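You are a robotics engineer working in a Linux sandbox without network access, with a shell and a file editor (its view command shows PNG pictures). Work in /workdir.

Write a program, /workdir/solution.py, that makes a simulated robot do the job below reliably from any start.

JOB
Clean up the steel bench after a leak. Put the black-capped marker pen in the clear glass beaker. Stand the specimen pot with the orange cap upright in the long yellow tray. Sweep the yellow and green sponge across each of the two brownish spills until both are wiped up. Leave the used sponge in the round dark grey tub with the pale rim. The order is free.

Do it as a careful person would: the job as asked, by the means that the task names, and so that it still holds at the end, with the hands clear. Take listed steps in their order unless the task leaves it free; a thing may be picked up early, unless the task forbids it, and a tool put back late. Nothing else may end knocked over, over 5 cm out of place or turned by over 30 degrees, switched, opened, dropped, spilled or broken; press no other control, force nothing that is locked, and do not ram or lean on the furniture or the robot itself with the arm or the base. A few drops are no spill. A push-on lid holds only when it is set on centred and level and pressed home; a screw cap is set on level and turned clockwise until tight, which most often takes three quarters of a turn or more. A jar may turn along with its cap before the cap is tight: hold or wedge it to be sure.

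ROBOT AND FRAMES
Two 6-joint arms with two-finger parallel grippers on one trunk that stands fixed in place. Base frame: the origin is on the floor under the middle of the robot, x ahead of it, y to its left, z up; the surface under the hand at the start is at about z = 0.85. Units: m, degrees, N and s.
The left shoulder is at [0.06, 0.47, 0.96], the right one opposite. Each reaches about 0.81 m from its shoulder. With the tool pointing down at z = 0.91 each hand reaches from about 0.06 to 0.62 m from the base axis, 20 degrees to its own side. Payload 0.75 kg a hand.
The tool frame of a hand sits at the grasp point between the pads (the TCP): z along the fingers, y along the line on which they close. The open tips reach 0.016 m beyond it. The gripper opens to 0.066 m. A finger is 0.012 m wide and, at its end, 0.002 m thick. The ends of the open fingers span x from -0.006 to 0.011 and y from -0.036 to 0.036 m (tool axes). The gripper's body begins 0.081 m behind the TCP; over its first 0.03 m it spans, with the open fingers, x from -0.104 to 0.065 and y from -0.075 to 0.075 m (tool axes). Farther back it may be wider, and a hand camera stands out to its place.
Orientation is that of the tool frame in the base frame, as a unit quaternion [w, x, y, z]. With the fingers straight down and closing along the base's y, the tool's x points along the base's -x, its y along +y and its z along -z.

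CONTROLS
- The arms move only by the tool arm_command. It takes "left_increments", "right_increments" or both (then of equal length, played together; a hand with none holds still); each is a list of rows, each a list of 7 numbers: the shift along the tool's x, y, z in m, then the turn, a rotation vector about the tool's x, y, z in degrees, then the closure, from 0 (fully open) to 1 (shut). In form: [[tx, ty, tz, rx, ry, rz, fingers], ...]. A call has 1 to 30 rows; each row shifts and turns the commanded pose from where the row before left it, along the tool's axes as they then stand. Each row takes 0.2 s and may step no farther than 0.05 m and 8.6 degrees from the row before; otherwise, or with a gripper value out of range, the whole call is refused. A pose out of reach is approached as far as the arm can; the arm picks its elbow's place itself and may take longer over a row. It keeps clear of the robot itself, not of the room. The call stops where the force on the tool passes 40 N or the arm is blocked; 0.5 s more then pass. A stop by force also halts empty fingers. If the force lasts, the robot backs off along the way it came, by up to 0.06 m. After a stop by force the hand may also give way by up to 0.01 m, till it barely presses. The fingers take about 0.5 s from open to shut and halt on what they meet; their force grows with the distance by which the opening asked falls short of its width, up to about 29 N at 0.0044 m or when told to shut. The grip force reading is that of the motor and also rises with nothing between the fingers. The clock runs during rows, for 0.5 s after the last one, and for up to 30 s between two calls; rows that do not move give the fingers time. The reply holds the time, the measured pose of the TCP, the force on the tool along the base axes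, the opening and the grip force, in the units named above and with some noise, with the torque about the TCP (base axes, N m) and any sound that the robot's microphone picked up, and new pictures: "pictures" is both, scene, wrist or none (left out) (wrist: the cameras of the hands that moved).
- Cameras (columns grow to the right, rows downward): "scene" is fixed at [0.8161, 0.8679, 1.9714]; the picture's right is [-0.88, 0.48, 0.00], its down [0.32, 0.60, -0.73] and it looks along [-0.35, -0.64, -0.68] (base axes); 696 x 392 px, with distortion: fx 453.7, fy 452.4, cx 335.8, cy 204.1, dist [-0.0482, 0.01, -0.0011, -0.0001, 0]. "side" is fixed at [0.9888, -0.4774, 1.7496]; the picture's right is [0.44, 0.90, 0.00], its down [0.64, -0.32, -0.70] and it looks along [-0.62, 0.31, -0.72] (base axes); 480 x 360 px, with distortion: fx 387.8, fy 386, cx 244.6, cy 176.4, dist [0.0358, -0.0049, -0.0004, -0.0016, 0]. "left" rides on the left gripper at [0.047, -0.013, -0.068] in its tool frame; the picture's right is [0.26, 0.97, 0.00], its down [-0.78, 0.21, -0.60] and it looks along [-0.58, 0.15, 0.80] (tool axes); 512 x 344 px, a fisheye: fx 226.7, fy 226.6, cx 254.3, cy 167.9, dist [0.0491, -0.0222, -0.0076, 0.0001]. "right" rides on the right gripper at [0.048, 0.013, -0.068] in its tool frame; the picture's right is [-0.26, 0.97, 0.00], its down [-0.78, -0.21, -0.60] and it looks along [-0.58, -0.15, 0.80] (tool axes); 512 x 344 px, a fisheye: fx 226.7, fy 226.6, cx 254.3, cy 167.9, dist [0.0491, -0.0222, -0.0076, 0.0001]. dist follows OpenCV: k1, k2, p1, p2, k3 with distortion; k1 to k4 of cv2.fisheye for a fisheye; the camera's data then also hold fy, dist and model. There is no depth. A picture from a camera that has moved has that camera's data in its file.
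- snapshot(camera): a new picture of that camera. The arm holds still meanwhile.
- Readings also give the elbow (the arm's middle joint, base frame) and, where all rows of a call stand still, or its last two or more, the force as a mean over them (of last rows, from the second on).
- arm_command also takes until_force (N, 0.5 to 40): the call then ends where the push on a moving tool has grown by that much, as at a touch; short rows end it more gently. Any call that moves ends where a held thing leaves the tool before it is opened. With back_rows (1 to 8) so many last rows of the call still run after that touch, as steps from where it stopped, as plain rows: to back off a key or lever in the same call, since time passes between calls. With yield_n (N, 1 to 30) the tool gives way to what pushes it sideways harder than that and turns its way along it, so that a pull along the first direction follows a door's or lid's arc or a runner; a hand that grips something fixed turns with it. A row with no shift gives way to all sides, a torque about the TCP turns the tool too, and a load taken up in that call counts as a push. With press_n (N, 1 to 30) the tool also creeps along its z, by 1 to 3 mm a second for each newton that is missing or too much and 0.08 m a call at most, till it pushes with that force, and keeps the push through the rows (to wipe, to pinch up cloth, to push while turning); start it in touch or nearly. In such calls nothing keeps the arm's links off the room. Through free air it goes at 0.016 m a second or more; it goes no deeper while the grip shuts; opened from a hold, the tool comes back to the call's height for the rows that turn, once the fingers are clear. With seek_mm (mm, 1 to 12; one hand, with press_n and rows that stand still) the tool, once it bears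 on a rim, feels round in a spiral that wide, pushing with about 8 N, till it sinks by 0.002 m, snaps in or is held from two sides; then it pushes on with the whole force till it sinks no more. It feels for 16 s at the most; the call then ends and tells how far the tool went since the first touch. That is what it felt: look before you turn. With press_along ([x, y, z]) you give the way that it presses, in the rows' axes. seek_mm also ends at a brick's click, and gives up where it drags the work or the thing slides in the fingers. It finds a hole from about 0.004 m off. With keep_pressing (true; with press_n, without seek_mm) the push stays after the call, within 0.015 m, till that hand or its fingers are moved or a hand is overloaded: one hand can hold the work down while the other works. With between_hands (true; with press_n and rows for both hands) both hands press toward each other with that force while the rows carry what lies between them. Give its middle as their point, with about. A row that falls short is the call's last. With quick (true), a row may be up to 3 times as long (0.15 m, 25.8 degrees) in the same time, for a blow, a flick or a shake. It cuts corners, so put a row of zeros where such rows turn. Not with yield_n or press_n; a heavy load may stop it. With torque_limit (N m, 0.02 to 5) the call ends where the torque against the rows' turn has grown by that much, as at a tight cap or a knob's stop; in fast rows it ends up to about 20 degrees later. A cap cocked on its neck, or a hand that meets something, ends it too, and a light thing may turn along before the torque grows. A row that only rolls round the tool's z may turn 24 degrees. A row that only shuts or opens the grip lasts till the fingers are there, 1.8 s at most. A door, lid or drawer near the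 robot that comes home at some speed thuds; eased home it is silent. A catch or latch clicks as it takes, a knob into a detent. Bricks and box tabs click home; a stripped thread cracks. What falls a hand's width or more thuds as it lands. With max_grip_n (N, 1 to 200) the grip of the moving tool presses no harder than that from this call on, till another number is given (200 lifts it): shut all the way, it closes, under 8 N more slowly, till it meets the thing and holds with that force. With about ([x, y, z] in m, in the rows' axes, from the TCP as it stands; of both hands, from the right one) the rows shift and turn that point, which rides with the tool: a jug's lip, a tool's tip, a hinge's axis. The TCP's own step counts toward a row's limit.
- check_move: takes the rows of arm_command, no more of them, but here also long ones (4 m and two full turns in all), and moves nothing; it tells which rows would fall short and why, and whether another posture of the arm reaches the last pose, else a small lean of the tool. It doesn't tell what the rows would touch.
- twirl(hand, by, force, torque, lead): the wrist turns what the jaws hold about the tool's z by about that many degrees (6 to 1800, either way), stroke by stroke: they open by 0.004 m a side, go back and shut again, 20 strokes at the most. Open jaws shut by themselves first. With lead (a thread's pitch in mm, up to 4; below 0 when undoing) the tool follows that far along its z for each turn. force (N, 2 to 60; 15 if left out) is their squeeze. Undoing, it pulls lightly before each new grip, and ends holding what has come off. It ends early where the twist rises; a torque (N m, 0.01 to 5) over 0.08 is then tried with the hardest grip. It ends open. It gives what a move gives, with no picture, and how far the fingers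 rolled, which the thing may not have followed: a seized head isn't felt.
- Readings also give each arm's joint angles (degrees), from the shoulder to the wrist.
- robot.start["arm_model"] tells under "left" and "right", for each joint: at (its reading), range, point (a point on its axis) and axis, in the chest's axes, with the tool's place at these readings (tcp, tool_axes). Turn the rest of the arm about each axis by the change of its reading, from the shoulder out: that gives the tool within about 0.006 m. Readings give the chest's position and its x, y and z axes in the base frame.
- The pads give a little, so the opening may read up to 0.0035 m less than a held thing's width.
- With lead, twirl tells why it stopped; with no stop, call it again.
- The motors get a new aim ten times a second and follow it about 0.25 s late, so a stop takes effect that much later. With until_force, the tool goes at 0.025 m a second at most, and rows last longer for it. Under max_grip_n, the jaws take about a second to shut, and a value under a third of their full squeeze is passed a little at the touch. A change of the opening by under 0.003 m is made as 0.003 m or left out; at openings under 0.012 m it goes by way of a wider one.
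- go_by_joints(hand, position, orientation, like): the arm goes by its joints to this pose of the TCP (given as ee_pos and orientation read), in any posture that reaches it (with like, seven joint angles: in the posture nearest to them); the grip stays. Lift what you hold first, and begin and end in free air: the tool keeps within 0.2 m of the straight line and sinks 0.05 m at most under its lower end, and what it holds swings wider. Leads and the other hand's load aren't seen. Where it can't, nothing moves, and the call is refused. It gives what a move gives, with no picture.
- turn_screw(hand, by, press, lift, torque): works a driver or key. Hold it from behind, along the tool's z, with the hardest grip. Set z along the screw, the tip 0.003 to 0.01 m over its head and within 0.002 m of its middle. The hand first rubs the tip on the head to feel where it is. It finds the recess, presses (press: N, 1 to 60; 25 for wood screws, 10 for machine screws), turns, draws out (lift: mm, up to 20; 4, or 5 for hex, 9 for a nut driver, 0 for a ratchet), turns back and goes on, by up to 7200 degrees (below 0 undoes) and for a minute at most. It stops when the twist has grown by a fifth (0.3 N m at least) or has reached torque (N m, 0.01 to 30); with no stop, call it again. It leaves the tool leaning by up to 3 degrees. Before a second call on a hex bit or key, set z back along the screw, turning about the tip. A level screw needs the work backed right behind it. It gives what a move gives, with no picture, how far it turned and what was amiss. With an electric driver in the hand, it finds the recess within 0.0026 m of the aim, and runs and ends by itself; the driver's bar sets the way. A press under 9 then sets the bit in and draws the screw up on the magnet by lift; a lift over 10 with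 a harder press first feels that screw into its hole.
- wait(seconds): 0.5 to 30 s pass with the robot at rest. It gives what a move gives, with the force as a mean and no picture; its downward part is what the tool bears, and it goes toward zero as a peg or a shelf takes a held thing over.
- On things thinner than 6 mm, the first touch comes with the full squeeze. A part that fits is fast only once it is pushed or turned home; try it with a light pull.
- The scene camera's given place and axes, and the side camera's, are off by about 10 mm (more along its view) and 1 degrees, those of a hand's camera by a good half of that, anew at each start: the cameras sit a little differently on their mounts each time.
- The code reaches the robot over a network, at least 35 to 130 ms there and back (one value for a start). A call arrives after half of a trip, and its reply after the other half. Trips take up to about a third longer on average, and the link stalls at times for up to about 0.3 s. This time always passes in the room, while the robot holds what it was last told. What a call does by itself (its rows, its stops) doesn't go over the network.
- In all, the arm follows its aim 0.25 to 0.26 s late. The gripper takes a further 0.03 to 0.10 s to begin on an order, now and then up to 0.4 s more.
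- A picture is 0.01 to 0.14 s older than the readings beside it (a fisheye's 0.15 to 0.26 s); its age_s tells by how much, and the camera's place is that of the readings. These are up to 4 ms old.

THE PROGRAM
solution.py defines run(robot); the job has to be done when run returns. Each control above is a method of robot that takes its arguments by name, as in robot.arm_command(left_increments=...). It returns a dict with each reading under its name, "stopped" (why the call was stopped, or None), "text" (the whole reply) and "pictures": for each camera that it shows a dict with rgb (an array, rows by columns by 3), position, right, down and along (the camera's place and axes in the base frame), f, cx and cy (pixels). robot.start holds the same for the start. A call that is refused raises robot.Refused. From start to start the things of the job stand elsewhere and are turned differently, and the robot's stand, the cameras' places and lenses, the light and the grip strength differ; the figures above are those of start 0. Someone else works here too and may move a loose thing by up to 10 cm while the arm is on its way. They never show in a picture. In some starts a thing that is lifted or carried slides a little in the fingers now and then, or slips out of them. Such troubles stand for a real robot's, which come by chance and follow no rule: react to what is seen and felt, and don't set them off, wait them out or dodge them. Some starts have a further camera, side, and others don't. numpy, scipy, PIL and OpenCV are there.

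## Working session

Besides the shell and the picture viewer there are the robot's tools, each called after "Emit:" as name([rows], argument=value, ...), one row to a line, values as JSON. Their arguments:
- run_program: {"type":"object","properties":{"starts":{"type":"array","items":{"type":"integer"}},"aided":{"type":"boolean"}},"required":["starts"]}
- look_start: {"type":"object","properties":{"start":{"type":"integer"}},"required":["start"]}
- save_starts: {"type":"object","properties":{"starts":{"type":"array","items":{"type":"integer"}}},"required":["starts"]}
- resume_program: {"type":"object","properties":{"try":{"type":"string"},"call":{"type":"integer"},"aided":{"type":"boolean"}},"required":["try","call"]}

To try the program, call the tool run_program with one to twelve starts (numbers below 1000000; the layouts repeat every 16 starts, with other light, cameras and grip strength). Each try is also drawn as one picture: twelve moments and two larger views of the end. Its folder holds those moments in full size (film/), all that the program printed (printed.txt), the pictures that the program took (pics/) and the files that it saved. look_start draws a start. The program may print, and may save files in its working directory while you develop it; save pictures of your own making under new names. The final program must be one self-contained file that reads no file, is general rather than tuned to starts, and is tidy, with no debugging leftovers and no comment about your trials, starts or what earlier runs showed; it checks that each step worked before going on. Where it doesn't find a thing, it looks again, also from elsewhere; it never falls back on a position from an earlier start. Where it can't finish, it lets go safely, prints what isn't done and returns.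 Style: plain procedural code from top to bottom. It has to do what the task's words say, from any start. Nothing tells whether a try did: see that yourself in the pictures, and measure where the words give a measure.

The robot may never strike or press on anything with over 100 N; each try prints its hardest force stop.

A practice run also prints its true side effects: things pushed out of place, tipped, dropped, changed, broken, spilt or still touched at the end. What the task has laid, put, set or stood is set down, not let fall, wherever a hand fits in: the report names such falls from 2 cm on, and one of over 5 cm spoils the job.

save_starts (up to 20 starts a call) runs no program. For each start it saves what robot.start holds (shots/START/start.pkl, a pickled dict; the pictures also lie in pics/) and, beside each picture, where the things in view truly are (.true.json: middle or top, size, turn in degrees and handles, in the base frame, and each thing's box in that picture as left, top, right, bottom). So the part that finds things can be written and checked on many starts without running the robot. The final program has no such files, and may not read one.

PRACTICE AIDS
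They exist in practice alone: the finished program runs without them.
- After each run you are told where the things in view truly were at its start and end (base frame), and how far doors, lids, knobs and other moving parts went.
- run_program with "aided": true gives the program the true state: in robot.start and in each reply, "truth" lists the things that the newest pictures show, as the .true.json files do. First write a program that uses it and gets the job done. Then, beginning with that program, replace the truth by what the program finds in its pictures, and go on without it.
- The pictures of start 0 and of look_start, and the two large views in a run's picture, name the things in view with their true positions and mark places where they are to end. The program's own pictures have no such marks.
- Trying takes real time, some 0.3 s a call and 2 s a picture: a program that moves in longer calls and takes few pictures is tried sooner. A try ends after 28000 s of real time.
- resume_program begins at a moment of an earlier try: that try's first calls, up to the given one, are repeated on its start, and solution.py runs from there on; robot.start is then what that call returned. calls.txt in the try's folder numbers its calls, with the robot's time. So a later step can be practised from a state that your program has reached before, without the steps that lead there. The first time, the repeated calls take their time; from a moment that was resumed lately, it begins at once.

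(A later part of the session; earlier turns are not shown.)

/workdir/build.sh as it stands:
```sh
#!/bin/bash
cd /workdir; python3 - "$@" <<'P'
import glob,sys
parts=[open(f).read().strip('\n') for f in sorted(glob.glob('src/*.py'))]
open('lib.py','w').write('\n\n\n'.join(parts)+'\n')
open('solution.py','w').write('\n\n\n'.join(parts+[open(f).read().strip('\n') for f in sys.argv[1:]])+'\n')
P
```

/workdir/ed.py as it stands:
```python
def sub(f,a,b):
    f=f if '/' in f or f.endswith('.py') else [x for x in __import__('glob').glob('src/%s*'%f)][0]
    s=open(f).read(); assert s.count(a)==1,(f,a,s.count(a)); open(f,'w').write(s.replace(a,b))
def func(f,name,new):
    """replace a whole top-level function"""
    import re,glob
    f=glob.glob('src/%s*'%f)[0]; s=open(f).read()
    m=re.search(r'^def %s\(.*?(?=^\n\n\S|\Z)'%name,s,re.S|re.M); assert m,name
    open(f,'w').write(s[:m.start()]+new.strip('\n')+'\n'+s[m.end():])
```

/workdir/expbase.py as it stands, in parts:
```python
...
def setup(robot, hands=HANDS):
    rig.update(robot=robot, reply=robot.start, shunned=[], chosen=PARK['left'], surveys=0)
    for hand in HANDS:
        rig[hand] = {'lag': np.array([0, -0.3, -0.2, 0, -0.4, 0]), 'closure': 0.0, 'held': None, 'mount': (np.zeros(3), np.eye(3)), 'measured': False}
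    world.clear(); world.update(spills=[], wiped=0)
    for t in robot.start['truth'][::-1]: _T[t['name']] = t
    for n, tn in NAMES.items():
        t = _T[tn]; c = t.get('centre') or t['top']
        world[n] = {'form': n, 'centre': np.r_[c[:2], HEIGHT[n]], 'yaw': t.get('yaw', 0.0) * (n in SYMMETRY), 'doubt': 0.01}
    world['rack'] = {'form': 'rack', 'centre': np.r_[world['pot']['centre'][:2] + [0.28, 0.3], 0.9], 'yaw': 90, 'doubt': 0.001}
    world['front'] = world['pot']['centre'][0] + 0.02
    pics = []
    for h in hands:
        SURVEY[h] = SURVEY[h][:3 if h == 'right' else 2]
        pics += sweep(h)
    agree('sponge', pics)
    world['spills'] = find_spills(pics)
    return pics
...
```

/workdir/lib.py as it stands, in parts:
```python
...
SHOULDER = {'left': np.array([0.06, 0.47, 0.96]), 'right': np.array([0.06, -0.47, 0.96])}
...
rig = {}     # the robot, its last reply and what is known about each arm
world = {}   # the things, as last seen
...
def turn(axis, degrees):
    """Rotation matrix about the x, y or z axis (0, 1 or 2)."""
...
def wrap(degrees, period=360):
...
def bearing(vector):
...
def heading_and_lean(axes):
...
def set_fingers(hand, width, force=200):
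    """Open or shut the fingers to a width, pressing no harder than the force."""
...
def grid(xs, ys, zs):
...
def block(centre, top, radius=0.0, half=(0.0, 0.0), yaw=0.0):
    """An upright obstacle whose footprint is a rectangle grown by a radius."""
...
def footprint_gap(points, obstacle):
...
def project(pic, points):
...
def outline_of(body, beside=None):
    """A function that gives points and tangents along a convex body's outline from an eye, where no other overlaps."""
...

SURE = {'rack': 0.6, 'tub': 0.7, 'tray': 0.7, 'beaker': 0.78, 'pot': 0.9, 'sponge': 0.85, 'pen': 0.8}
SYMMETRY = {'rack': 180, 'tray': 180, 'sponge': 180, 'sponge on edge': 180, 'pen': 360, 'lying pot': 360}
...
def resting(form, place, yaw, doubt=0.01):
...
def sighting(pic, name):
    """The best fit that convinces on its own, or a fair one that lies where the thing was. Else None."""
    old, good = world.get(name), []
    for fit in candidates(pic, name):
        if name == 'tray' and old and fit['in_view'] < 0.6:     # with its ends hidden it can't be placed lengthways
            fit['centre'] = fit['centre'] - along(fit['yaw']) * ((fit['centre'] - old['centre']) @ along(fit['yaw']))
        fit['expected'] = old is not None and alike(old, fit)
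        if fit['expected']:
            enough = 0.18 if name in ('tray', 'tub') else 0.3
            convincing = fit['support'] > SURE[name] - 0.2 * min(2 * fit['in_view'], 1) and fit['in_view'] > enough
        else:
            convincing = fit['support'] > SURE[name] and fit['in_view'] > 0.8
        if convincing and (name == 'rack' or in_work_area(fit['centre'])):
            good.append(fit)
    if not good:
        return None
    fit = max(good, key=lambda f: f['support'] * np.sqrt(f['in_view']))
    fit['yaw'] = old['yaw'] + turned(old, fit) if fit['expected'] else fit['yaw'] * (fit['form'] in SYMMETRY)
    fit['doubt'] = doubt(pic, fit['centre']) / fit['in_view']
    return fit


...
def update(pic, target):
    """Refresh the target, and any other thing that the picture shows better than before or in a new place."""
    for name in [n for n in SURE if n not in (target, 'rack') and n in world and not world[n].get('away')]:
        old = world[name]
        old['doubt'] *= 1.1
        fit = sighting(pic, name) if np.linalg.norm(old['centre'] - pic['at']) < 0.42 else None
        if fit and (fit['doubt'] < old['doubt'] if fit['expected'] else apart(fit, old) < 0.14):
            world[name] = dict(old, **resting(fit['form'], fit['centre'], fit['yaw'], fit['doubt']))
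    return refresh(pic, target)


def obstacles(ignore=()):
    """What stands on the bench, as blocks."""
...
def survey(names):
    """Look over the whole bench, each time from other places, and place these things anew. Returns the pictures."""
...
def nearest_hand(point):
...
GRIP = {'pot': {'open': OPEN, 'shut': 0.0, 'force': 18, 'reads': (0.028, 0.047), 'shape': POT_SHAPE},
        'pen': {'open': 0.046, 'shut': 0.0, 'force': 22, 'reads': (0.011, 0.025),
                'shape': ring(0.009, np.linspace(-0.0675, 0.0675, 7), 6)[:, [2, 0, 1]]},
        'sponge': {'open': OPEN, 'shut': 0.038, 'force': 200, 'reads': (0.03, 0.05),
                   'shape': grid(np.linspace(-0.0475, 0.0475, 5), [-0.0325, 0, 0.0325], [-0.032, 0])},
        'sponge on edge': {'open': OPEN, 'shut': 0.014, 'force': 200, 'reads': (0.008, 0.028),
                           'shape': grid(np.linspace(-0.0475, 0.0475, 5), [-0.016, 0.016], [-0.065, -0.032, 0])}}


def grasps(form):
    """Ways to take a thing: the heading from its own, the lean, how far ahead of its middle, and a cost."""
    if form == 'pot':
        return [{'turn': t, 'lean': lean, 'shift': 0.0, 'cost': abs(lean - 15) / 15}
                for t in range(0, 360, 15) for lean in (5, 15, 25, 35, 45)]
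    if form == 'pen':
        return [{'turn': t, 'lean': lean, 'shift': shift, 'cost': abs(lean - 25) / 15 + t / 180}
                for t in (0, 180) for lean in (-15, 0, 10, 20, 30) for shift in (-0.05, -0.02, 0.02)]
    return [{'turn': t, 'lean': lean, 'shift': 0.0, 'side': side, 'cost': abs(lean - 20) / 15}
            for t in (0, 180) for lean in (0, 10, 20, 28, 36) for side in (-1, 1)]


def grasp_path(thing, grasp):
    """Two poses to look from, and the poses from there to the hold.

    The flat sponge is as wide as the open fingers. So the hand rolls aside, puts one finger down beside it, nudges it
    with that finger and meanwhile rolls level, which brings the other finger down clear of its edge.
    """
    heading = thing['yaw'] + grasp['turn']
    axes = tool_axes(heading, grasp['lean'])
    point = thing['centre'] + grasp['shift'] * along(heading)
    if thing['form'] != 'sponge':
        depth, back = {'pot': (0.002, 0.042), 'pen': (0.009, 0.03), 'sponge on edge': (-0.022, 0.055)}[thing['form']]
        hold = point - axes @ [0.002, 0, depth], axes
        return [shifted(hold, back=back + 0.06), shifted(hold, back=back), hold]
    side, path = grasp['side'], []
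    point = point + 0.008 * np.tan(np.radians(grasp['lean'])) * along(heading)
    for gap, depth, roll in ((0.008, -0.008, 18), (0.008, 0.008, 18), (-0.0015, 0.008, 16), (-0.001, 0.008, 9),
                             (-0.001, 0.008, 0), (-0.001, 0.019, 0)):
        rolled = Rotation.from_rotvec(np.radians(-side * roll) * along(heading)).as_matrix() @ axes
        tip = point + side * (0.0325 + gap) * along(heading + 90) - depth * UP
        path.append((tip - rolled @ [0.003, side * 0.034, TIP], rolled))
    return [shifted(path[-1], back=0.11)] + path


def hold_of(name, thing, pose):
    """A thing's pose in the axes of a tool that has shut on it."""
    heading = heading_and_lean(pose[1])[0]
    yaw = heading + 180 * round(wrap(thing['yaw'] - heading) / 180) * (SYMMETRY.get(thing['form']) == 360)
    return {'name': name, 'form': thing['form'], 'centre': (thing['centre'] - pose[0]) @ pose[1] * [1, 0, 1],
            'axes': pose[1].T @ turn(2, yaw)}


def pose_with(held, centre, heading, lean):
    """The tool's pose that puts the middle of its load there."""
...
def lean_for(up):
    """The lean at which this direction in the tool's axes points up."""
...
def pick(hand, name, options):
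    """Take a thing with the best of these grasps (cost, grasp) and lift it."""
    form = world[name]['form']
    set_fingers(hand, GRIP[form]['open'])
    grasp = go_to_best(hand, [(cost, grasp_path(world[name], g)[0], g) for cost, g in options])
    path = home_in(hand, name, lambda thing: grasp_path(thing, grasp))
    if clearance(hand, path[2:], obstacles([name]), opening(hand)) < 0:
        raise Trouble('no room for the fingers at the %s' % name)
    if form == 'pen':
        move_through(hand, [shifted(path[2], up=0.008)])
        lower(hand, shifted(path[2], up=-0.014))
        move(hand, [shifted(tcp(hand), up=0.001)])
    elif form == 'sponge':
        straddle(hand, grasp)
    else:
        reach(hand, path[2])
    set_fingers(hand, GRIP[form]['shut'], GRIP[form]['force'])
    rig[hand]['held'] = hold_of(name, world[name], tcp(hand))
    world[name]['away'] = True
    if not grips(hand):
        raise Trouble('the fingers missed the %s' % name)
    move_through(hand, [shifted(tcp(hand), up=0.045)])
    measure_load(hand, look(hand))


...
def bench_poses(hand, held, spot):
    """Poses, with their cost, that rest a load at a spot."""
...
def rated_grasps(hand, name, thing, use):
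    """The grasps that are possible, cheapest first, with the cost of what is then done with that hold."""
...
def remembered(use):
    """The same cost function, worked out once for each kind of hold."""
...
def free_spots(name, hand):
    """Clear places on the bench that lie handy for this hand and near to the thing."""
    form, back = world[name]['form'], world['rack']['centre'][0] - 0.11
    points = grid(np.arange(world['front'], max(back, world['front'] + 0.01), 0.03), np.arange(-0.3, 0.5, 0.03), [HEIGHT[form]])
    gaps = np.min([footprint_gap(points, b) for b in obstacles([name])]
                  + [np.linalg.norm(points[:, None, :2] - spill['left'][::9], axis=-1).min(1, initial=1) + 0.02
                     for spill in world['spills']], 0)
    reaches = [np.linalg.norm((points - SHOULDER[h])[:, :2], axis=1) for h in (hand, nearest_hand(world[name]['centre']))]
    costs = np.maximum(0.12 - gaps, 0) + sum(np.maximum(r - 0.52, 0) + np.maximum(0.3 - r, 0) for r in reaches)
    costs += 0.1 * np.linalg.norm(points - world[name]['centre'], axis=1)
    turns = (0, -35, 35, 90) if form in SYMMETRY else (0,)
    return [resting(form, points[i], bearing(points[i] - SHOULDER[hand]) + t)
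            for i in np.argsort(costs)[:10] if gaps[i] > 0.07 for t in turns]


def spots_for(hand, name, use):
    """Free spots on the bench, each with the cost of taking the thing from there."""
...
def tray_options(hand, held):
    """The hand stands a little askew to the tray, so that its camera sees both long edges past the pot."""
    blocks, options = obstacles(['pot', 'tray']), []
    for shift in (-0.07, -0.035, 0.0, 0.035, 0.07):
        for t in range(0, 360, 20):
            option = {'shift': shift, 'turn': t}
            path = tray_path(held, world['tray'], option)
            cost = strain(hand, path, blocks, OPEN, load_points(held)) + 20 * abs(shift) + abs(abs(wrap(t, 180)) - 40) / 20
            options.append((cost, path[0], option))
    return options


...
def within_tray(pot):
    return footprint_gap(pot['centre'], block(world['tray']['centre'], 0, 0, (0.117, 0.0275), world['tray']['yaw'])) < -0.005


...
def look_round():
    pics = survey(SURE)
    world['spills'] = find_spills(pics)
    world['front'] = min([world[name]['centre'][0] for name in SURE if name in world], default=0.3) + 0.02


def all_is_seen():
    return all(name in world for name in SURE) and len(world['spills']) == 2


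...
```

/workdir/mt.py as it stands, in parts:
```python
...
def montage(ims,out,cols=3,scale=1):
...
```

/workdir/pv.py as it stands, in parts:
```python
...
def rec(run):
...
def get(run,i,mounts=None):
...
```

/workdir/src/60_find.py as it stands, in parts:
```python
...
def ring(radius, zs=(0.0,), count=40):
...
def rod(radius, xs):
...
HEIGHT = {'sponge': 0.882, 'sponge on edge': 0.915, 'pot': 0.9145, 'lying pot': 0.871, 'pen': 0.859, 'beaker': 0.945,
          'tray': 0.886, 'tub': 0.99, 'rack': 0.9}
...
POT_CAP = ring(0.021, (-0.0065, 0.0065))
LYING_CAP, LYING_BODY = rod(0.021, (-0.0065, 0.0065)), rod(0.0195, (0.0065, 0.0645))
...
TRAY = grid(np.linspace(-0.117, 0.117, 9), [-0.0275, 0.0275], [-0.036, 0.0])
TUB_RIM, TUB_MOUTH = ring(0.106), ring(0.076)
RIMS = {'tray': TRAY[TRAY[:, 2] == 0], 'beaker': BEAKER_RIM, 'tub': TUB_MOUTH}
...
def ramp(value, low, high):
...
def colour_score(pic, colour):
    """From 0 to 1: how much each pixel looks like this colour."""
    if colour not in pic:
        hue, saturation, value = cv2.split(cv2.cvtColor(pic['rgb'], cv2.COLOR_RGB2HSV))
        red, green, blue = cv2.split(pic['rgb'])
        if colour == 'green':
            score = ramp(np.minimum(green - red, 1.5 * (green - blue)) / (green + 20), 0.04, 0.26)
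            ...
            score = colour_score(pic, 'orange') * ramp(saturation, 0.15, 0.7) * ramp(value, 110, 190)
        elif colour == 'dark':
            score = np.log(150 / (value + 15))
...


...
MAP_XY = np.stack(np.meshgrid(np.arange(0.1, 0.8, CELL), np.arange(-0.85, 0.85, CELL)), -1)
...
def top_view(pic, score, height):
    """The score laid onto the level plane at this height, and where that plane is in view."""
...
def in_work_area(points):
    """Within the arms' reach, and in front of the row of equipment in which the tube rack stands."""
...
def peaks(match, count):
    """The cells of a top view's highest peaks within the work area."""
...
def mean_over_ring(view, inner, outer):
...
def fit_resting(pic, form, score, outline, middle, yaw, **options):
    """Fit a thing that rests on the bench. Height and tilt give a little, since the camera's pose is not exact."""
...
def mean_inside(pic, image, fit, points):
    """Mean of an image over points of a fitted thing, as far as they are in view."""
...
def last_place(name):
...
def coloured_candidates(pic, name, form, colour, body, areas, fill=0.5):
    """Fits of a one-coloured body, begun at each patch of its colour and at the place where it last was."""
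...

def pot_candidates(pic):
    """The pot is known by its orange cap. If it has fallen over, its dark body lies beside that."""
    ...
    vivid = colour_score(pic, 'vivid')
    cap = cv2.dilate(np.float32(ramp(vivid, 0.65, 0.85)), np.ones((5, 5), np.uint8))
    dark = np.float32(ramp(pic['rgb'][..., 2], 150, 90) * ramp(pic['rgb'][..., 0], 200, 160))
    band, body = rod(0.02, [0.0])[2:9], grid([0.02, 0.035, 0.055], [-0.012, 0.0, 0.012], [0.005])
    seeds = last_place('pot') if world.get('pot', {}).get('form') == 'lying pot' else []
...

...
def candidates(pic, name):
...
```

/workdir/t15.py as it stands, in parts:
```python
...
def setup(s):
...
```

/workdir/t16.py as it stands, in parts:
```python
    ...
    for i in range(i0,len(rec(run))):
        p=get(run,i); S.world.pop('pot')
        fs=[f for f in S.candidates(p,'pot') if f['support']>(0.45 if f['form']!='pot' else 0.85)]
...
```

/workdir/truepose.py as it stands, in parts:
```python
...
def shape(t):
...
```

```bash
cd /workdir && python3 - <<'E'
from ed import *
sub('60',"""        elif colour == 'dark':""","""        elif colour == 'reddish':
            score = ramp(colour_score(pic, 'vivid'), 0.3, 0.5) * ramp(hue, 27, 24)
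        elif colour == 'dark':""")
sub('60',"cap = cv2.dilate(np.float32(ramp(vivid, 0.65, 0.85)), np.ones((5, 5), np.uint8))","cap = cv2.dilate(colour_score(pic, 'reddish'), np.ones((3, 3), np.uint8))")
sub('60',"rod(0.02, [0.0])[2:9]","rod(0.02, [0.0])[1:10]")
E
./build.sh debug.py && python3 t16.py | cut -c1-110 | paste - -
```

```text
1 5 left lying pot [2, -1, -1] -6 s0.85 v1.00	1 6 left lying pot [5, -3, 3] -2 s0.87 v1.00
1 7 left lying pot [-2, -1, -2] -6 s0.89 v1.00	1 8 left lying pot [-3, -3, 0] -9 s0.88 v1.00
1 9 left lying pot [2, -6, 3] -1 s0.90 v1.00	1 10 right pot [-30, -144, -4] -161 s1.00 v0.54
1 11 right lying pot [7, -11, 1] -2 s0.83 v1.00	1 12 right lying pot [4, -10, 0] -2 s0.88 v1.00
1 13 scene lying pot [1, -20, 0] -5 s0.92 v1.00	1 14 side pot [19, -17, 0] 24 s0.96 v1.00
11 8 left lying pot [-5, 2, 11] 4 s0.92 v1.00	11 9 left lying pot [-2, -2, -4] 5 s0.96 v1.00
11 10 left lying pot [2, 1, 4] 4 s0.80 v1.00	11 11 left lying pot [1, 4, 6] -1 s0.86 v1.00
11 12 left lying pot [1, 6, 7] 4 s0.80 v1.00	11 13 left lying pot [0, 4, 7] 2 s0.88 v1.00
11 14 left lying pot [0, 0, 3] 7 s0.88 v1.00	11 15 left lying pot [-2, 1, 4] 4 s0.90 v1.00
11 16 left lying pot [-3, 1, 1] 5 s0.86 v1.00	11 17 left lying pot [-3, 1, 4] 5 s0.87 v1.00
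11 18 left lying pot [13, -3, -11] 7 s0.98 v1.00	11 19 left lying pot [-2, -1, 3] 4 s0.92 v1.00
11 20 right pot [-11, 19, -7] -10 s0.99 v1.00	11 21 right lying pot [-15, 25, 10] -2 s0.87 v1.00
11 22 right lying pot [-11, 33, 0] 180 s0.86 v0.56	11 23 scene lying pot [9, 24, 0] -59 s0.75 v1.00
11 24 side lying pot [2, 16, 0] -2 s0.83 v1.00	5 8 left lying pot [8, 5, 1] 3 s0.83 v1.00
5 9 left lying pot [5, -7, 6] 4 s0.92 v1.00	5 10 left lying pot [1, 5, -7] 3 s0.71 v1.00
5 11 left lying pot [3, 2, -2] 1 s0.80 v1.00	5 12 left lying pot [-1, 3, -3] -0 s0.76 v1.00
5 13 left lying pot [1, 1, 1] 3 s0.84 v1.00	5 14 left lying pot [-3, -6, 1] -0 s0.86 v1.00
5 15 left lying pot [0, -1, 2] 3 s0.86 v1.00	5 16 left lying pot [-1, -10, 3] 2 s0.86 v1.00
5 17 left lying pot [0, -3, 4] 4 s0.82 v1.00	5 18 left lying pot [2, -9, 5] 5 s0.88 v1.00
5 19 left lying pot [0, -6, 5] -0 s0.94 v1.00	5 20 right pot [12, -36, -14] -31 s0.94 v1.00
5 21 right lying pot [13, -1, -3] -3 s1.00 v1.00	5 22 right 
5 23 scene lying pot [6, -1, 0] 5 s0.92 v1.00	5 24 side pot [450, 675, 0] 40 s1.00 v1.00
```

```bash
cd /workdir && python3 - <<'E'
from ed import *
sub('70',"SURE = {'rack': 0.6, 'tub': 0.7, 'tray': 0.7, 'beaker': 0.78, 'pot': 0.9, 'sponge': 0.85, 'pen': 0.8}",
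"""THINGS = ('rack', 'tub', 'tray', 'beaker', 'pot', 'sponge', 'pen')
SURE = {'rack': 0.6, 'tub': 0.7, 'tray': 0.7, 'beaker': 0.78, 'pot': 0.9, 'lying pot': 0.78, 'sponge': 0.85,
        'sponge on edge': 0.85, 'pen': 0.8}""")
sub('70',"fit['support'] > SURE[name] - 0.2","fit['support'] > SURE[fit['form']] - 0.2")
sub('70',"fit['support'] > SURE[name] and","fit['support'] > SURE[fit['form']] and")
sub('70',"for n in SURE if","for n in THINGS if")
sub('90',"survey(SURE)","survey(THINGS)")
sub('90',"for name in SURE if name in world]","for name in THINGS if name in world]")
sub('90',"for name in SURE) and","for name in THINGS) and")
sub('80',"""[-0.065, -0.032, 0])}}
""","""[-0.065, -0.032, 0])}}
GRIP['lying pot'] = GRIP['pot']
""")
sub('80',"""    if form == 'pen':
        return [{'turn': t, 'lean': lean, 'shift': shift""","""    if form == 'lying pot':
        return [{'turn': 180 * (lean < 0), 'lean': lean, 'shift': 0.0, 'cost': 0.0} for lean in (-35, -25, -15, 35, 45)]
    if form == 'pen':
        return [{'turn': t, 'lean': lean, 'shift': shift""")
sub('80',"""        depth, back = {'pot': (0.002, 0.042), 'pen': (0.009, 0.03), 'sponge on edge': (-0.022, 0.055)}[thing['form']]""",
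"""        depth, back = {'pot': (0.002, 0.042), 'lying pot': (0.006, 0.04), 'pen': (0.009, 0.03),
                       'sponge on edge': (-0.022, 0.055)}[thing['form']]""")
func('80','hold_of','''
def hold_of(name, thing, pose):
    """A thing's pose in the axes of a tool that has shut on it. A fallen pot is held as a tilted upright one."""
    heading = heading_and_lean(pose[1])[0]
    yaw = heading + 180 * round(wrap(thing['yaw'] - heading) / 180) * (SYMMETRY.get(thing['form']) == 360)
    form, tilt = ('pot', -90) if thing['form'] == 'lying pot' else (thing['form'], 0)
    return {'name': name, 'form': form, 'centre': (thing['centre'] - pose[0]) @ pose[1] * [1, 0, 1],
            'axes': pose[1].T @ turn(2, yaw) @ turn(1, tilt)}
''')
sub('80',"form, back = world[name]['form'], world['rack']['centre'][0] - 0.11","form, back = 'pot' if name == 'pot' else world[name]['form'], world['rack']['centre'][0] - 0.11")
sub('90',"""    blocks, options = obstacles(['pot', 'tray']), []
""","""    blocks, options = obstacles(['pot', 'tray']), []
    if not 0 < lean_for(held['axes'][:, 2]) < 50:
        return [(np.inf, None, None)]
""")
sub('90',"""    return footprint_gap(pot['centre'], block(world['tray']['centre'], 0, 0, (0.117, 0.0275), world['tray']['yaw'])) < -0.005""",
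"""    inside = block(world['tray']['centre'], 0, 0, (0.117, 0.0275), world['tray']['yaw'])
    return pot['form'] == 'pot' and footprint_gap(pot['centre'], inside) < -0.005""")
sub('60',"TUB_RIM, TUB_MOUTH = ring(0.106), ring(0.076)","TUB_MOUTH = ring(0.076)")
E
./build.sh debug.py; cat t15.py; cat pv.py | head -40; ls runs | tail -30 | tr '\n' ' '
```

```text
import os; os.environ['OMP_NUM_THREADS']='1'
import pickle,json,sys,time,numpy as np,lib as S
import multiprocessing as mp
def setup(s):
    T={}
    for cam in ('left','right','side','scene'):
        f='shots/%d/pics/000_%s.true.json'%(s,cam)
        if os.path.exists(f):
            for t in json.load(open(f))['things']: T[t['name']]=t
    st=pickle.load(open('shots/%d/start.pkl'%s,'rb'))
    S.world.clear(); W=S.world
    for n,k in (('pen','marker pen'),('beaker','lab beaker'),('pot','specimen pot'),('tray','drip tray'),('tub','waste tub')):
        W[n]=S.resting(n,np.array(T[k].get('centre',T[k].get('top'))),T[k]['yaw'])
    c=np.array(T['sponge']['corners']); W['sponge']=S.resting('sponge',np.array(T['sponge']['centre']),S.bearing(c[1]-c[0]) if np.linalg.norm((c[1]-c[0])[:2])>0.08 else S.bearing(c[2]-c[1]))
    W['rack']=S.resting('rack',W['pot']['centre']+[0.28,0.3,0],90)
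    W['spills']=S.find_spills([S.read_picture(p) for k,p in st['pictures'].items() if k not in S.HANDS])
    W['front']=min(W[n]['centre'][0] for n in S.SURE)+0.02
    return W
def job(s):
    W=setup(s); out='%2d'%s
    W['pot']=S.resting('pot',W['tray']['centre'],0)
    for filled in (False,True):
        W['beaker']['filled']=W['pen']['away']=filled
        out+=' | '
        for h in S.HANDS:
            r=S.rated_grasps(h,'sponge',W['sponge'],lambda h,held:0); out+=' %s %.1f'%(h[0],r[0][0] if r else np.inf)
        for sp in W['spills']:
            h=S.nearest_hand(sp['points'].mean(0)); c=[]
            t=time.time()
            for lean in (0,20,36):
                th=S.resting('sponge',[0.4,0],0); held=S.hold_of('sponge',th,S.grasp_path(th,dict(turn=0,lean=lean,shift=0,side=1))[-1])
                a,cost=S.strokes(h,held,sp['points'][::3]); c.append('%d:%.1f'%(len(a),cost))
            out+=' %s%s %s'%(h[0],sp['points'].mean(0).round(2).tolist() if not filled else '',','.join(c))
    W['beaker']['filled']=W['pen']['away']=False; W['sponge']['away']=True
    r=S.rated_grasps('left','pen',W['pen'],S.remembered(lambda h,held:min(o[0] for o in S.beaker_options(h,held))))
    return out+' | pen %.1f'%(r[0][0] if r else np.inf)
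if __name__=='__main__':
    with mp.Pool(2) as P:
        for o in P.imap(job,range(16)): print(o)
"""pv.py RUN idx... : show logged pictures with masks and the world as the program had it"""
import pickle,glob,sys,copy,numpy as np,cv2
import lib as S
from mt import montage
from ev import draw
np.set_printoptions(linewidth=200,suppress=True,precision=4)
_c={}
def rec(run):
    f=sorted(glob.glob('runs/%s*/pics.pkl'%run),key=len)[0]
    if f not in _c: _c[f]=pickle.load(open(f,'rb'))
    return _c[f]
def get(run,i,mounts=None):
    R=rec(run); r=R[i]
    S.world.clear(); S.world.update(copy.deepcopy(r['world']))
    S.rig['reply']=r['reply']
    for n in S.SURE:
        if n in S.world: S.world[n].setdefault('form',n)
    for h in S.HANDS: S.rig[h]=copy.deepcopy(r['arms'][h]); S.rig[h]['mount']=R[-1]['arms'][h]['mount']
    for h in S.HANDS:
        if S.rig[h]['held']: S.rig[h]['held'].setdefault('form',S.rig[h]['held']['name'])
    p=S.read_picture(dict(r['raw'],rgb=cv2.imdecode(r['png'],1)))
    if r['camera'] in S.HANDS: S.attach_to_hand(p,r['camera'])
    p['tag']='%s %d %s t%.0f'%(run,i%len(R),r['camera'],r['reply']['time_s']); p['truth']=r['truth']
    return p
if __name__=='__main__':
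    ims=[];run=None;scale=1;cols=3;plain=False
    for a in sys.argv[1:]:
        if a.startswith('x'): scale=float(a[1:]); continue
        if a.startswith('c'): cols=int(a[1:]); continue
        if a=='plain': plain=True; continue
        if '_' in a: run=a; continue
        p=get(run,int(a))
        fits=[(n,dict(centre=w['centre'],axes=S.turn(2,w['yaw']),support=0)) for n,w in S.world.items() if n in S.SURE and not w.get('away')]
        if plain: fits=[]; p['hidden']=p['hidden']&False
        ims.append(draw(p,[f for f in fits if (np.abs(S.project(p,f[1]['centre'])-[256,172])<[330,260]).all()],scale))
    montage(ims,'v/a.png',min(cols,len(ims)),1)
015_start3 015_start4 015_start6 015_start9 016_start4 017_start4 018_start3 019_start12 020_start6 021_start12 021_start14 021_start5 021_start6 021_start7 021_start8 022_start0 022_start1 022_start10 022_start3 022_start4 022_start5 022_start7 022_start8 023_start10 023_start11 023_start15 023_start4 024_start1 024_start11 024_start5 
```

```bash
cd /workdir && sed -i 's/for n in S.SURE)/for n in S.THINGS)/' t15.py && cat > t19.py <<'E'
import os; os.environ['OMP_NUM_THREADS']='1'
import numpy as np,lib as S,time,multiprocessing as mp
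from t15 import setup
def job(s):
    W=setup(s); a,b=W['pot']['centre'].copy(),W['tray']['centre']
    out='%2d '%s; rng=np.random.default_rng(s)
    use=S.remembered(lambda h,held:min(o[0] for o in S.tray_options(h,held)))
    hand=S.nearest_hand(b)
    for k in range(2):
        p=a+(b-a)*rng.uniform(0,0.7)+rng.normal(0,0.03,3)
        out+=' %s '%p[:2].round(2).tolist()
        for yaw in range(0,360,45):
            W['pot']=S.resting('lying pot',p,yaw); least=np.inf; t=time.time()
            for after,spot in S.spots_for(hand,'pot',use)[:4]:
                for c in S.HANDS:
                    f=S.rated_grasps(c,'pot',W['pot'],S.remembered(lambda h,held:min(x for x,_ in S.bench_poses(h,held,spot))))
                    if f: least=min(least,f[0][0]+after)
            out+='%.0f,'%least
    return out+' %.1fs'%(time.time()-t)
with mp.Pool(2) as P:
    for o in P.imap(job,range(0,16,2)): print(o)
E
timeout 550 python3 t19.py
```

```text
 0  [0.3, 0.11] inf,inf,inf,10,inf,inf,inf,8, [0.31, 0.19] 9,5,3,3,10,11,3,inf, 1.2s
 2  [0.35, 0.0] 0,inf,inf,inf,inf,1,1,0, [0.41, 0.12] inf,inf,inf,inf,inf,inf,6,inf, 0.4s
 4  [0.43, 0.2] inf,inf,inf,inf,inf,inf,inf,inf, [0.43, 0.03] inf,inf,inf,inf,inf,inf,10,inf, 0.2s
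 6  [0.32, 0.05] inf,inf,inf,inf,inf,inf,inf,inf, [0.32, 0.2] inf,inf,inf,inf,inf,inf,inf,inf, 0.0s
 8  [0.49, 0.54] 11,4,inf,inf,3,2,8,inf, [0.45, 0.47] inf,inf,inf,inf,inf,inf,inf,inf, 1.0s
10  [0.36, 0.43] inf,inf,inf,inf,inf,inf,inf,inf, [0.45, 0.56] 0,0,1,0,0,0,0,0, 1.0s
12  [0.34, 0.09] 0,0,0,inf,3,0,2,4, [0.28, 0.09] 0,0,0,2,0,0,1,0, 0.2s
14  [0.24, 0.15] inf,inf,inf,inf,inf,inf,inf,inf, [0.3, 0.13] inf,inf,inf,inf,inf,inf,inf,inf, 0.5s
```

```bash
cd /workdir && cat > t19.py <<'E'
import os; os.environ['OMP_NUM_THREADS']='1'
import numpy as np,lib as S,time,multiprocessing as mp
from t15 import setup
def job(s):
    W=setup(s); a,b=W['pot']['centre'].copy(),W['tray']['centre']
    out='%2d '%s; rng=np.random.default_rng(s)
    use=S.remembered(lambda h,held:min(o[0] for o in S.tray_options(h,held)))
    hand=S.nearest_hand(b)
    for k in range(2):
        while True:
            p=a+(b-a)*rng.uniform(0,0.9)+rng.normal(0,0.03,3)
            if min(S.footprint_gap(p,o) for o in S.obstacles(['pot']))>0.045: break
        W['pot']=S.resting('lying pot',p,0); sp=S.spots_for(hand,'pot',use)
        out+=' %s spots %d/%d '%(p[:2].round(2).tolist(),sum(c<np.inf for c,_ in sp),len(sp))
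        for yaw in range(0,360,45):
            W['pot']=S.resting('lying pot',p,yaw); least=np.inf; t=time.time()
            can=any(S.rated_grasps(c,'pot',W['pot'],lambda h,held:0) for c in S.HANDS)
            for after,spot in sp:
                for c in S.HANDS:
                    f=S.rated_grasps(c,'pot',W['pot'],S.remembered(lambda h,held:min(x for x,_ in S.bench_poses(h,held,spot))))
                    if f: least=min(least,f[0][0]+after)
            out+=('%.0f,'%least if can else '-,').replace('inf','P')
    return out+' %.1fs'%(time.time()-t)
with mp.Pool(2) as P:
    for o in P.imap(job,range(0,16)): print(o)
E
timeout 550 python3 t19.py
```

```text
 0  [0.3, 0.17] spots 9/9 5,6,7,5,7,7,5,-, [0.35, -0.14] spots 4/4 1,-,1,1,1,2,1,1, 0.2s
 1  [0.39, 0.06] spots 6/6 4,7,P,-,-,6,2,9, [0.37, 0.07] spots 6/6 6,3,P,-,-,6,2,11, 0.1s
 2  [0.35, 0.03] spots 3/3 0,P,P,P,-,1,1,1, [0.35, 0.07] spots 3/3 0,1,P,-,8,1,2,3, 0.1s
 3  [0.18, -0.02] spots 6/6 0,0,0,0,0,0,0,0, [0.25, -0.09] spots 7/7 0,0,0,0,0,1,0,0, 0.4s
 4  [0.36, -0.01] spots 2/5 2,3,2,3,-,8,4,3, [0.44, -0.08] spots 2/5 2,4,2,-,-,-,7,3, 0.0s
 5  [0.26, -0.07] spots 4/4 0,0,0,0,0,0,0,0, [0.31, -0.05] spots 4/4 0,0,0,0,3,1,0,0, 0.2s
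 6  [0.27, -0.05] spots 4/4 0,0,0,0,2,0,1,0, [0.24, 0.02] spots 0/0 P,P,P,P,P,P,P,P, 0.0s
 7  [0.48, 0.42] spots 10/10 -,6,-,3,2,0,8,11, [0.52, 0.51] spots 10/10 -,1,0,2,6,2,0,0, 0.3s
 8  [0.59, 0.63] spots 10/10 0,0,0,-,-,-,-,0, [0.58, 0.58] spots 10/10 1,1,0,-,-,-,-,0, 0.3s
 9  [0.24, 0.31] spots 4/4 -,5,4,6,-,11,5,-, [0.23, -0.08] spots 8/8 0,0,0,0,0,0,0,0, 0.4s
10  [0.43, 0.53] spots 10/10 1,1,2,0,0,0,0,0, [0.43, 0.51] spots 10/10 -,2,2,3,0,0,0,0, 0.3s
11  [0.27, 0.2] spots 8/8 1,2,2,1,1,3,2,6, [0.27, 0.21] spots 8/8 1,2,2,1,3,4,2,-, 0.0s
12  [0.28, 0.13] spots 2/2 0,0,0,1,0,0,2,0, [0.31, -0.0] spots 6/6 0,0,0,0,-,0,0,0, 0.1s
13  [0.3, 0.42] spots 6/6 -,3,5,6,2,7,4,4, [0.37, 0.11] spots 6/6 0,0,0,-,3,0,1,-, 0.0s
14  [0.25, 0.23] spots 4/4 10,4,2,7,-,11,6,-, [0.27, -0.05] spots 4/4 0,0,0,0,2,0,1,0, 0.2s
15  [0.27, 0.02] spots 4/4 0,0,0,0,4,2,2,0, [0.25, 0.03] spots 4/4 0,0,0,0,2,2,1,0, 0.1s
```

```bash
cd /workdir && python3 - <<'E'
from ed import *
sub('80',"""    return [resting(form, points[i], bearing(points[i] - SHOULDER[hand]) + t)
            for i in np.argsort(costs)[:10] if gaps[i] > 0.07 for t in turns]""",
"""    best = [points[i] for i in np.argsort(costs) if gaps[i] > 0.07][:10]
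    return [resting(form, point, bearing(point - SHOULDER[hand]) + t) for point in best for t in turns]""")
E
./build.sh debug.py; timeout 550 python3 t19.py
cat > t20.py <<'E'
import os; os.environ['OMP_NUM_THREADS']='1'
import numpy as np,lib as S,time,multiprocessing as mp,sys
from pv import get,rec
def job(run):
    out=[];t=time.time();n=0
    for i in range(len(rec(run))):
        p=get(run,i)
        if S.world.get('pot',{}).get('away'): continue
        fs=S.candidates(p,'pot'); n+=1
        ly=[f for f in fs if f['form']!='pot' and f['support']>0.7 and f['in_view']>0.75 and S.in_work_area(f['centre'])]
        up=max([f['support'] for f in fs if f['form']=='pot' and f['in_view']>0.3],default=0)
        if ly:
            f=max(ly,key=lambda f:f['support']); out.append('%d%s %s s%.2f up%.2f'%(i,p['tag'].split()[2][:1],f['centre'][:2].round(2).tolist(),f['support'],up))
    return run,n,round(time.time()-t),out
with mp.Pool(2) as P:
    for o in P.imap(job,sys.argv[1:]): print(o)
E
timeout 500 python3 t20.py 023_start4 023_start10 023_start11 023_start15 022_start0 022_start3 022_start5 022_start7
```

```text
 0  [0.3, 0.17] spots 10/10 5,6,7,5,7,7,5,-, [0.35, -0.14] spots 9/10 0,-,0,0,1,2,1,0, 0.4s
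 1  [0.39, 0.06] spots 10/10 4,2,1,-,-,6,2,9, [0.37, 0.07] spots 10/10 6,2,1,-,-,6,2,11, 0.1s
 2  [0.35, 0.03] spots 6/10 0,1,1,5,-,1,1,1, [0.35, 0.07] spots 6/10 0,1,2,-,7,1,2,3, 0.1s
 3  [0.18, -0.02] spots 10/10 0,0,0,0,0,0,0,0, [0.25, -0.09] spots 10/10 0,0,0,0,0,1,0,0, 0.5s
 4  [0.36, -0.01] spots 4/10 0,2,1,3,-,6,2,1, [0.44, -0.08] spots 4/10 1,3,1,-,-,-,5,1, 0.1s
 5  [0.26, -0.07] spots 9/10 0,0,0,0,0,0,0,0, [0.31, -0.05] spots 9/10 0,0,0,0,3,1,0,0, 0.5s
 6  [0.27, -0.05] spots 10/10 0,0,0,0,2,0,1,0, [0.24, 0.02] spots 10/10 0,0,0,0,4,2,2,4, 0.2s
 7  [0.48, 0.42] spots 10/10 -,6,-,3,2,0,8,11, [0.52, 0.51] spots 10/10 -,1,0,2,6,2,0,0, 0.3s
 8  [0.59, 0.63] spots 10/10 0,0,0,-,-,-,-,0, [0.58, 0.58] spots 10/10 1,1,0,-,-,-,-,0, 0.3s
 9  [0.24, 0.31] spots 10/10 -,5,4,6,-,11,5,-, [0.23, -0.08] spots 10/10 0,0,0,0,0,0,0,0, 0.5s
10  [0.43, 0.53] spots 10/10 1,1,2,0,0,0,0,0, [0.43, 0.51] spots 10/10 -,2,2,3,0,0,0,0, 0.3s
11  [0.27, 0.2] spots 10/10 1,2,2,1,1,3,2,6, [0.27, 0.21] spots 10/10 1,2,2,1,3,4,2,-, 0.0s
12  [0.28, 0.13] spots 10/10 0,0,0,1,0,0,2,0, [0.31, -0.0] spots 10/10 0,0,0,0,-,0,0,0, 0.2s
13  [0.3, 0.42] spots 10/10 -,3,5,6,2,7,4,4, [0.37, 0.11] spots 10/10 0,0,0,-,3,0,1,-, 0.0s
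14  [0.25, 0.23] spots 10/10 10,4,2,7,-,11,5,-, [0.27, -0.05] spots 8/10 0,0,0,0,2,0,1,0, 0.4s
15  [0.27, 0.02] spots 10/10 0,0,0,0,4,2,2,0, [0.25, 0.03] spots 10/10 0,0,0,0,2,2,1,0, 0.3s
('023_start4', 67, 16, ['8s [0.4, -0.18] s1.00 up0.93', '26l [0.45, 0.26] s0.90 up0.88', '52s [0.45, 0.25] s0.98 up0.68', '53s [0.44, 0.33] s0.89 up0.72', '59s [0.45, 0.25] s0.98 up0.71', '60s [0.44, 0.33] s0.89 up0.72'])
('023_start10', 62, 16, ['15l [0.3, 0.36] s0.84 up0.82', '16l [0.23, 0.53] s0.76 up1.00', '26s [0.3, 0.37] s0.81 up0.90'])
('023_start11', 56, 15, ['0r [0.25, -0.04] s1.00 up0.92', '16l [0.3, 0.42] s0.76 up0.69', '17l [0.29, 0.39] s0.72 up0.89', '25l [0.27, 0.37] s0.88 up0.75', '35l [0.28, 0.4] s0.90 up0.93'])
('023_start15', 58, 13, ['57l [0.31, 0.42] s0.92 up0.82', '58l [0.31, 0.42] s0.92 up0.82', '60l [0.32, 0.42] s0.94 up0.82'])
('022_start0', 43, 11, ['16l [0.3, 0.32] s0.74 up0.90', '44l [0.3, 0.37] s0.85 up0.84', '45l [0.31, 0.36] s0.75 up0.89'])
('022_start3', 54, 14, ['20s [0.4, 0.53] s0.94 up0.89', '21s [0.3, 0.51] s1.00 up0.90', '53l [0.34, 0.48] s0.71 up0.82', '54l [0.34, 0.48] s0.73 up0.84', '55l [0.33, 0.52] s0.94 up0.84'])
('022_start5', 52, 13, ['10l [0.26, -0.1] s0.75 up0.89', '16l [0.29, 0.39] s0.80 up0.78', '52l [0.31, 0.39] s0.81 up0.74', '54l [0.31, 0.38] s0.73 up0.75'])
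('022_start7', 118, 22, ['9s [0.31, -0.17] s1.00 up0.90', '13l [0.4, -0.18] s0.73 up0.89'])
```

```bash
cd /workdir && cat > t21.py <<'E'
import numpy as np,lib as S,cv2
from pv import get,rec
from ev import draw
from mt import montage
TR={'023_start4':[8,26,52,53],'023_start10':[15,26],'023_start11':[0,25,35],'023_start15':[57],'022_start0':[44],'022_start3':[20,21,55],'022_start5':[16,52],'022_start7':[9],'024_start1':[14],'024_start11':[20,18,23],'024_start5':[20,21,23]}
ims=[]
for run,idx in TR.items():
    for i in idx:
        p=get(run,i); S.world.pop('pot',0)
        fs=sorted([f for f in S.candidates(p,'pot') if f['in_view']>0.75 and S.in_work_area(f['centre'])],key=lambda f:-f['support']-(f['form']!='pot'))[:1]
        if not fs: continue
        f=fs[0]; u=S.project(p,f['centre']).astype(int); r=int(np.clip(0.085*p['focal'][0]/np.linalg.norm(f['centre']-p['at']),25,90))
        x0=max(u[0]-r,0); y0=max(u[1]-r,0)
        im=cv2.resize(np.uint8(p['rgb'][y0:y0+2*r,x0:x0+2*r,::-1]),None,fx=120/r,fy=120/r); c=np.zeros((240,240,3),np.uint8); c[:im.shape[0],:im.shape[1]]=im[:240,:240]
        if f['form']!='pot':
            pts=np.vstack([S.outline_of(S.LYING_CAP,S.LYING_BODY)((p['at']-f['centre'])@f['axes'])[0],S.grid([0.012,0.02,0.035,0.055],[-0.012,0,0.012],[0.015])])
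            for q in S.project(p,f['centre']+pts@f['axes'].T): cv2.circle(c,tuple(np.int32((q-[x0,y0]+0.5)*120/r)),1,(255,0,255),-1)
        cv2.putText(c,'%s %d %s %.2f'%(run[:3]+run[9:],i,f['form'][0],f['support']),(2,12),0,0.45,(255,0,0))
        ims.append(c)
montage(ims,'v/a.png',6,1)
E
python3 t21.py
```

```text
(no output)
```

View /workdir/v/a.png

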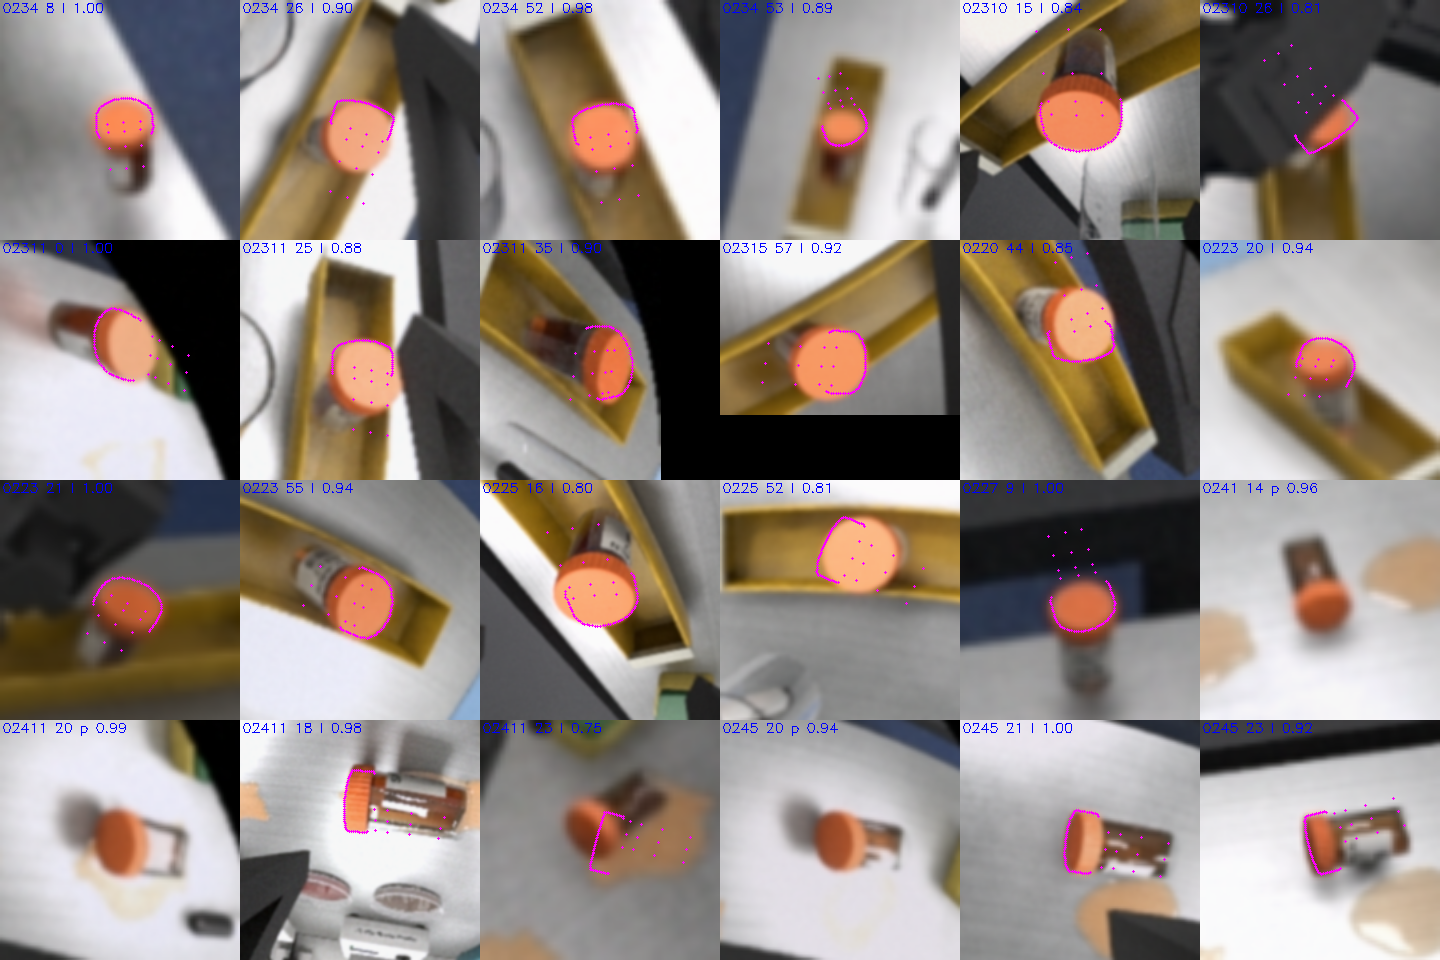

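```bash
cd /workdir && python3 - <<'E'
from ed import *
func('60','pot_candidates','''
def lying_pot_candidates(pic):
    """A fallen pot shows as an orange band with its dark body beside it."""
    vivid, cap = colour_score(pic, 'vivid'), cv2.dilate(colour_score(pic, 'reddish'), np.ones((3, 3), np.uint8))
    dark = np.float32(ramp(pic['rgb'][..., 2], 150, 90) * ramp(pic['rgb'][..., 0], 200, 160))
    dark *= 1 - colour_score(pic, 'yellow')
    band, neck = rod(0.02, [0.0])[1:10], rod(0.018, [0.014, 0.02]).reshape(2, -1, 3)[:, 4:7].reshape(-1, 3)
    body = grid([0.02, 0.035, 0.055], [-0.012, 0.0, 0.012], [0.005])
    seeds = last_place('pot')
    for cell in peaks(mean_over_ring(top_view(pic, cap, HEIGHT['lying pot'] + 0.01)[0], 0, 0.018), 2):
        middle = np.r_[MAP_XY[cell], HEIGHT['lying pot']]
        darkness = [mean_inside(pic, dark, {'centre': middle, 'axes': turn(2, yaw)}, body) for yaw in range(0, 360, 20)]
        seeds += [(middle, yaw) for yaw in 20 * np.argsort(-np.nan_to_num(darkness))[:6]]
    outline, spans = outline_of(LYING_CAP, LYING_BODY), (16, 10, 6, 3, 2) if pic['hand'] else (5, 3, 2)
    fits = [fit_resting(pic, 'lying pot', vivid, outline, middle, yaw, reaches=spans, contrast=0.2) for middle, yaw in seeds]
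    return [f for f in fits if mean_inside(pic, cap, f, band) > 0.3 and mean_inside(pic, dark, f, body) > 0.2
            and not mean_inside(pic, vivid, f, neck) > 0.3]


def pot_candidates(pic):
    """The pot is known by its orange cap. If it has been handled and then missed, it may have fallen over."""
    fits = coloured_candidates(pic, 'pot', 'pot', 'orange', POT_CAP, (0.0006, 0.006))
    if 'pot' in rig['handled'] and world.get('pot', {}).get('form') != 'pot':
        fits += lying_pot_candidates(pic)
    return fits
''')
sub('60',"""rod(0.018, [0.014, 0.02]).reshape(2, -1, 3)[:, 4:7].reshape(-1, 3)""","""grid([0.014, 0.02], [-0.006, 0.0, 0.006], [0.017])""")
sub('80',"""    set_fingers(hand, GRIP[form]['open'])
""","""    rig['handled'].add(name)
    set_fingers(hand, GRIP[form]['open'])
""")
sub('90',"shunned=[], chosen","shunned=[], handled=set(), chosen")
E
sed -i "s/shunned=\[\], chosen/shunned=[], handled=set(), chosen/" expbase.py
sed -i "s/    S.rig\['reply'\]=r\['reply'\]/    S.rig['reply']=r['reply']; S.rig.setdefault('handled',set())/" pv.py
sed -i "s/p=get(run,i); S.world.pop('pot')/p=get(run,i); S.world.pop('pot'); S.rig['handled']={'pot'}/" t16.py
sed -i "s/fs=S.candidates(p,'pot'); n+=1/S.world.pop('pot',0); S.rig['handled']={'pot'}; fs=S.candidates(p,'pot'); n+=1/" t20.py
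./build.sh debug.py;  python3 t16.py | sed 's/pot \[[^]]*\]/pot/g; s/ v1.00//g' | cut -c1-70 | paste - - -; timeout 500 python3 t20.py 023_start4 023_start10 023_start11 023_start15 022_start0 022_start3 022_start5 022_start7
```

```text
1 5 left lying pot -6 s0.85	1 6 left lying pot -2 s0.87	1 7 left lying pot -6 s0.89
1 8 left lying pot -9 s0.88	1 9 left lying pot -1 s0.90	1 10 right pot -161 s1.00 v0.54
1 11 right lying pot -2 s0.83	1 12 right lying pot -2 s0.88	1 13 scene lying pot -5 s0.92
1 14 side pot 24 s0.96 | lying pot -7 s1.00	11 8 left lying pot 4 s0.92	11 9 left lying pot 5 s0.96
11 10 left lying pot 4 s0.80	11 11 left lying pot -1 s0.86	11 12 left lying pot 4 s0.80
11 13 left lying pot 2 s0.88	11 14 left lying pot 7 s0.88	11 15 left lying pot 4 s0.90
11 16 left lying pot 5 s0.86	11 17 left lying pot 5 s0.87	11 18 left lying pot 7 s0.98
11 19 left lying pot 4 s0.92	11 20 right pot -10 s0.99	11 21 right lying pot -2 s0.87
11 22 right 	11 23 scene lying pot -59 s0.75	11 24 side lying pot -2 s0.83
5 8 left lying pot 3 s0.83	5 9 left lying pot 4 s0.92	5 10 left lying pot 3 s0.71
5 11 left lying pot 1 s0.80	5 12 left lying pot -0 s0.76	5 13 left lying pot 3 s0.84
5 14 left lying pot -0 s0.86	5 15 left lying pot 3 s0.86	5 16 left lying pot 2 s0.86
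5 17 left lying pot 4 s0.82	5 18 left lying pot 5 s0.88	5 19 left lying pot -0 s0.94
5 20 right pot -31 s0.94 | lying pot -5 s1.00	5 21 right lying pot -3 s1.00	5 22 right 
5 23 scene lying pot 5 s0.92	5 24 side pot 40 s1.00 | lying pot -169 s0.87	
('023_start4', 67, 18, ['4l [0.39, -0.15] s1.00 up0.97', '53s [0.44, 0.33] s0.89 up0.72', '60s [0.44, 0.33] s0.81 up0.71'])
('023_start10', 62, 18, ['9s [0.24, -0.14] s1.00 up1.00', '10l [0.26, -0.12] s0.76 up1.00', '26s [0.3, 0.37] s0.81 up0.90'])
('023_start11', 56, 17, ['8s [0.22, -0.02] s1.00 up0.96', '9s [0.23, -0.09] s1.00 up0.97'])
('023_start15', 58, 15, ['8s [0.28, -0.06] s1.00 up1.00', '11l [0.24, -0.12] s0.70 up1.00'])
('022_start0', 43, 14, ['8s [0.28, -0.2] s0.98 up0.97', '9s [0.26, -0.11] s1.00 up1.00', '16l [0.3, 0.35] s0.91 up0.90'])
('022_start3', 54, 16, ['9s [0.22, -0.08] s1.00 up1.00', '10l [0.26, -0.07] s0.76 up1.00', '21s [0.29, 0.52] s1.00 up0.90'])
('022_start5', 52, 15, ['8s [0.23, -0.08] s1.00 up1.00', '9s [0.26, -0.06] s1.00 up1.00', '16l [0.3, 0.4] s0.70 up0.78'])
('022_start7', 118, 28, ['8s [0.34, -0.23] s0.92 up1.00', '9s [0.31, -0.17] s1.00 up0.90'])
```

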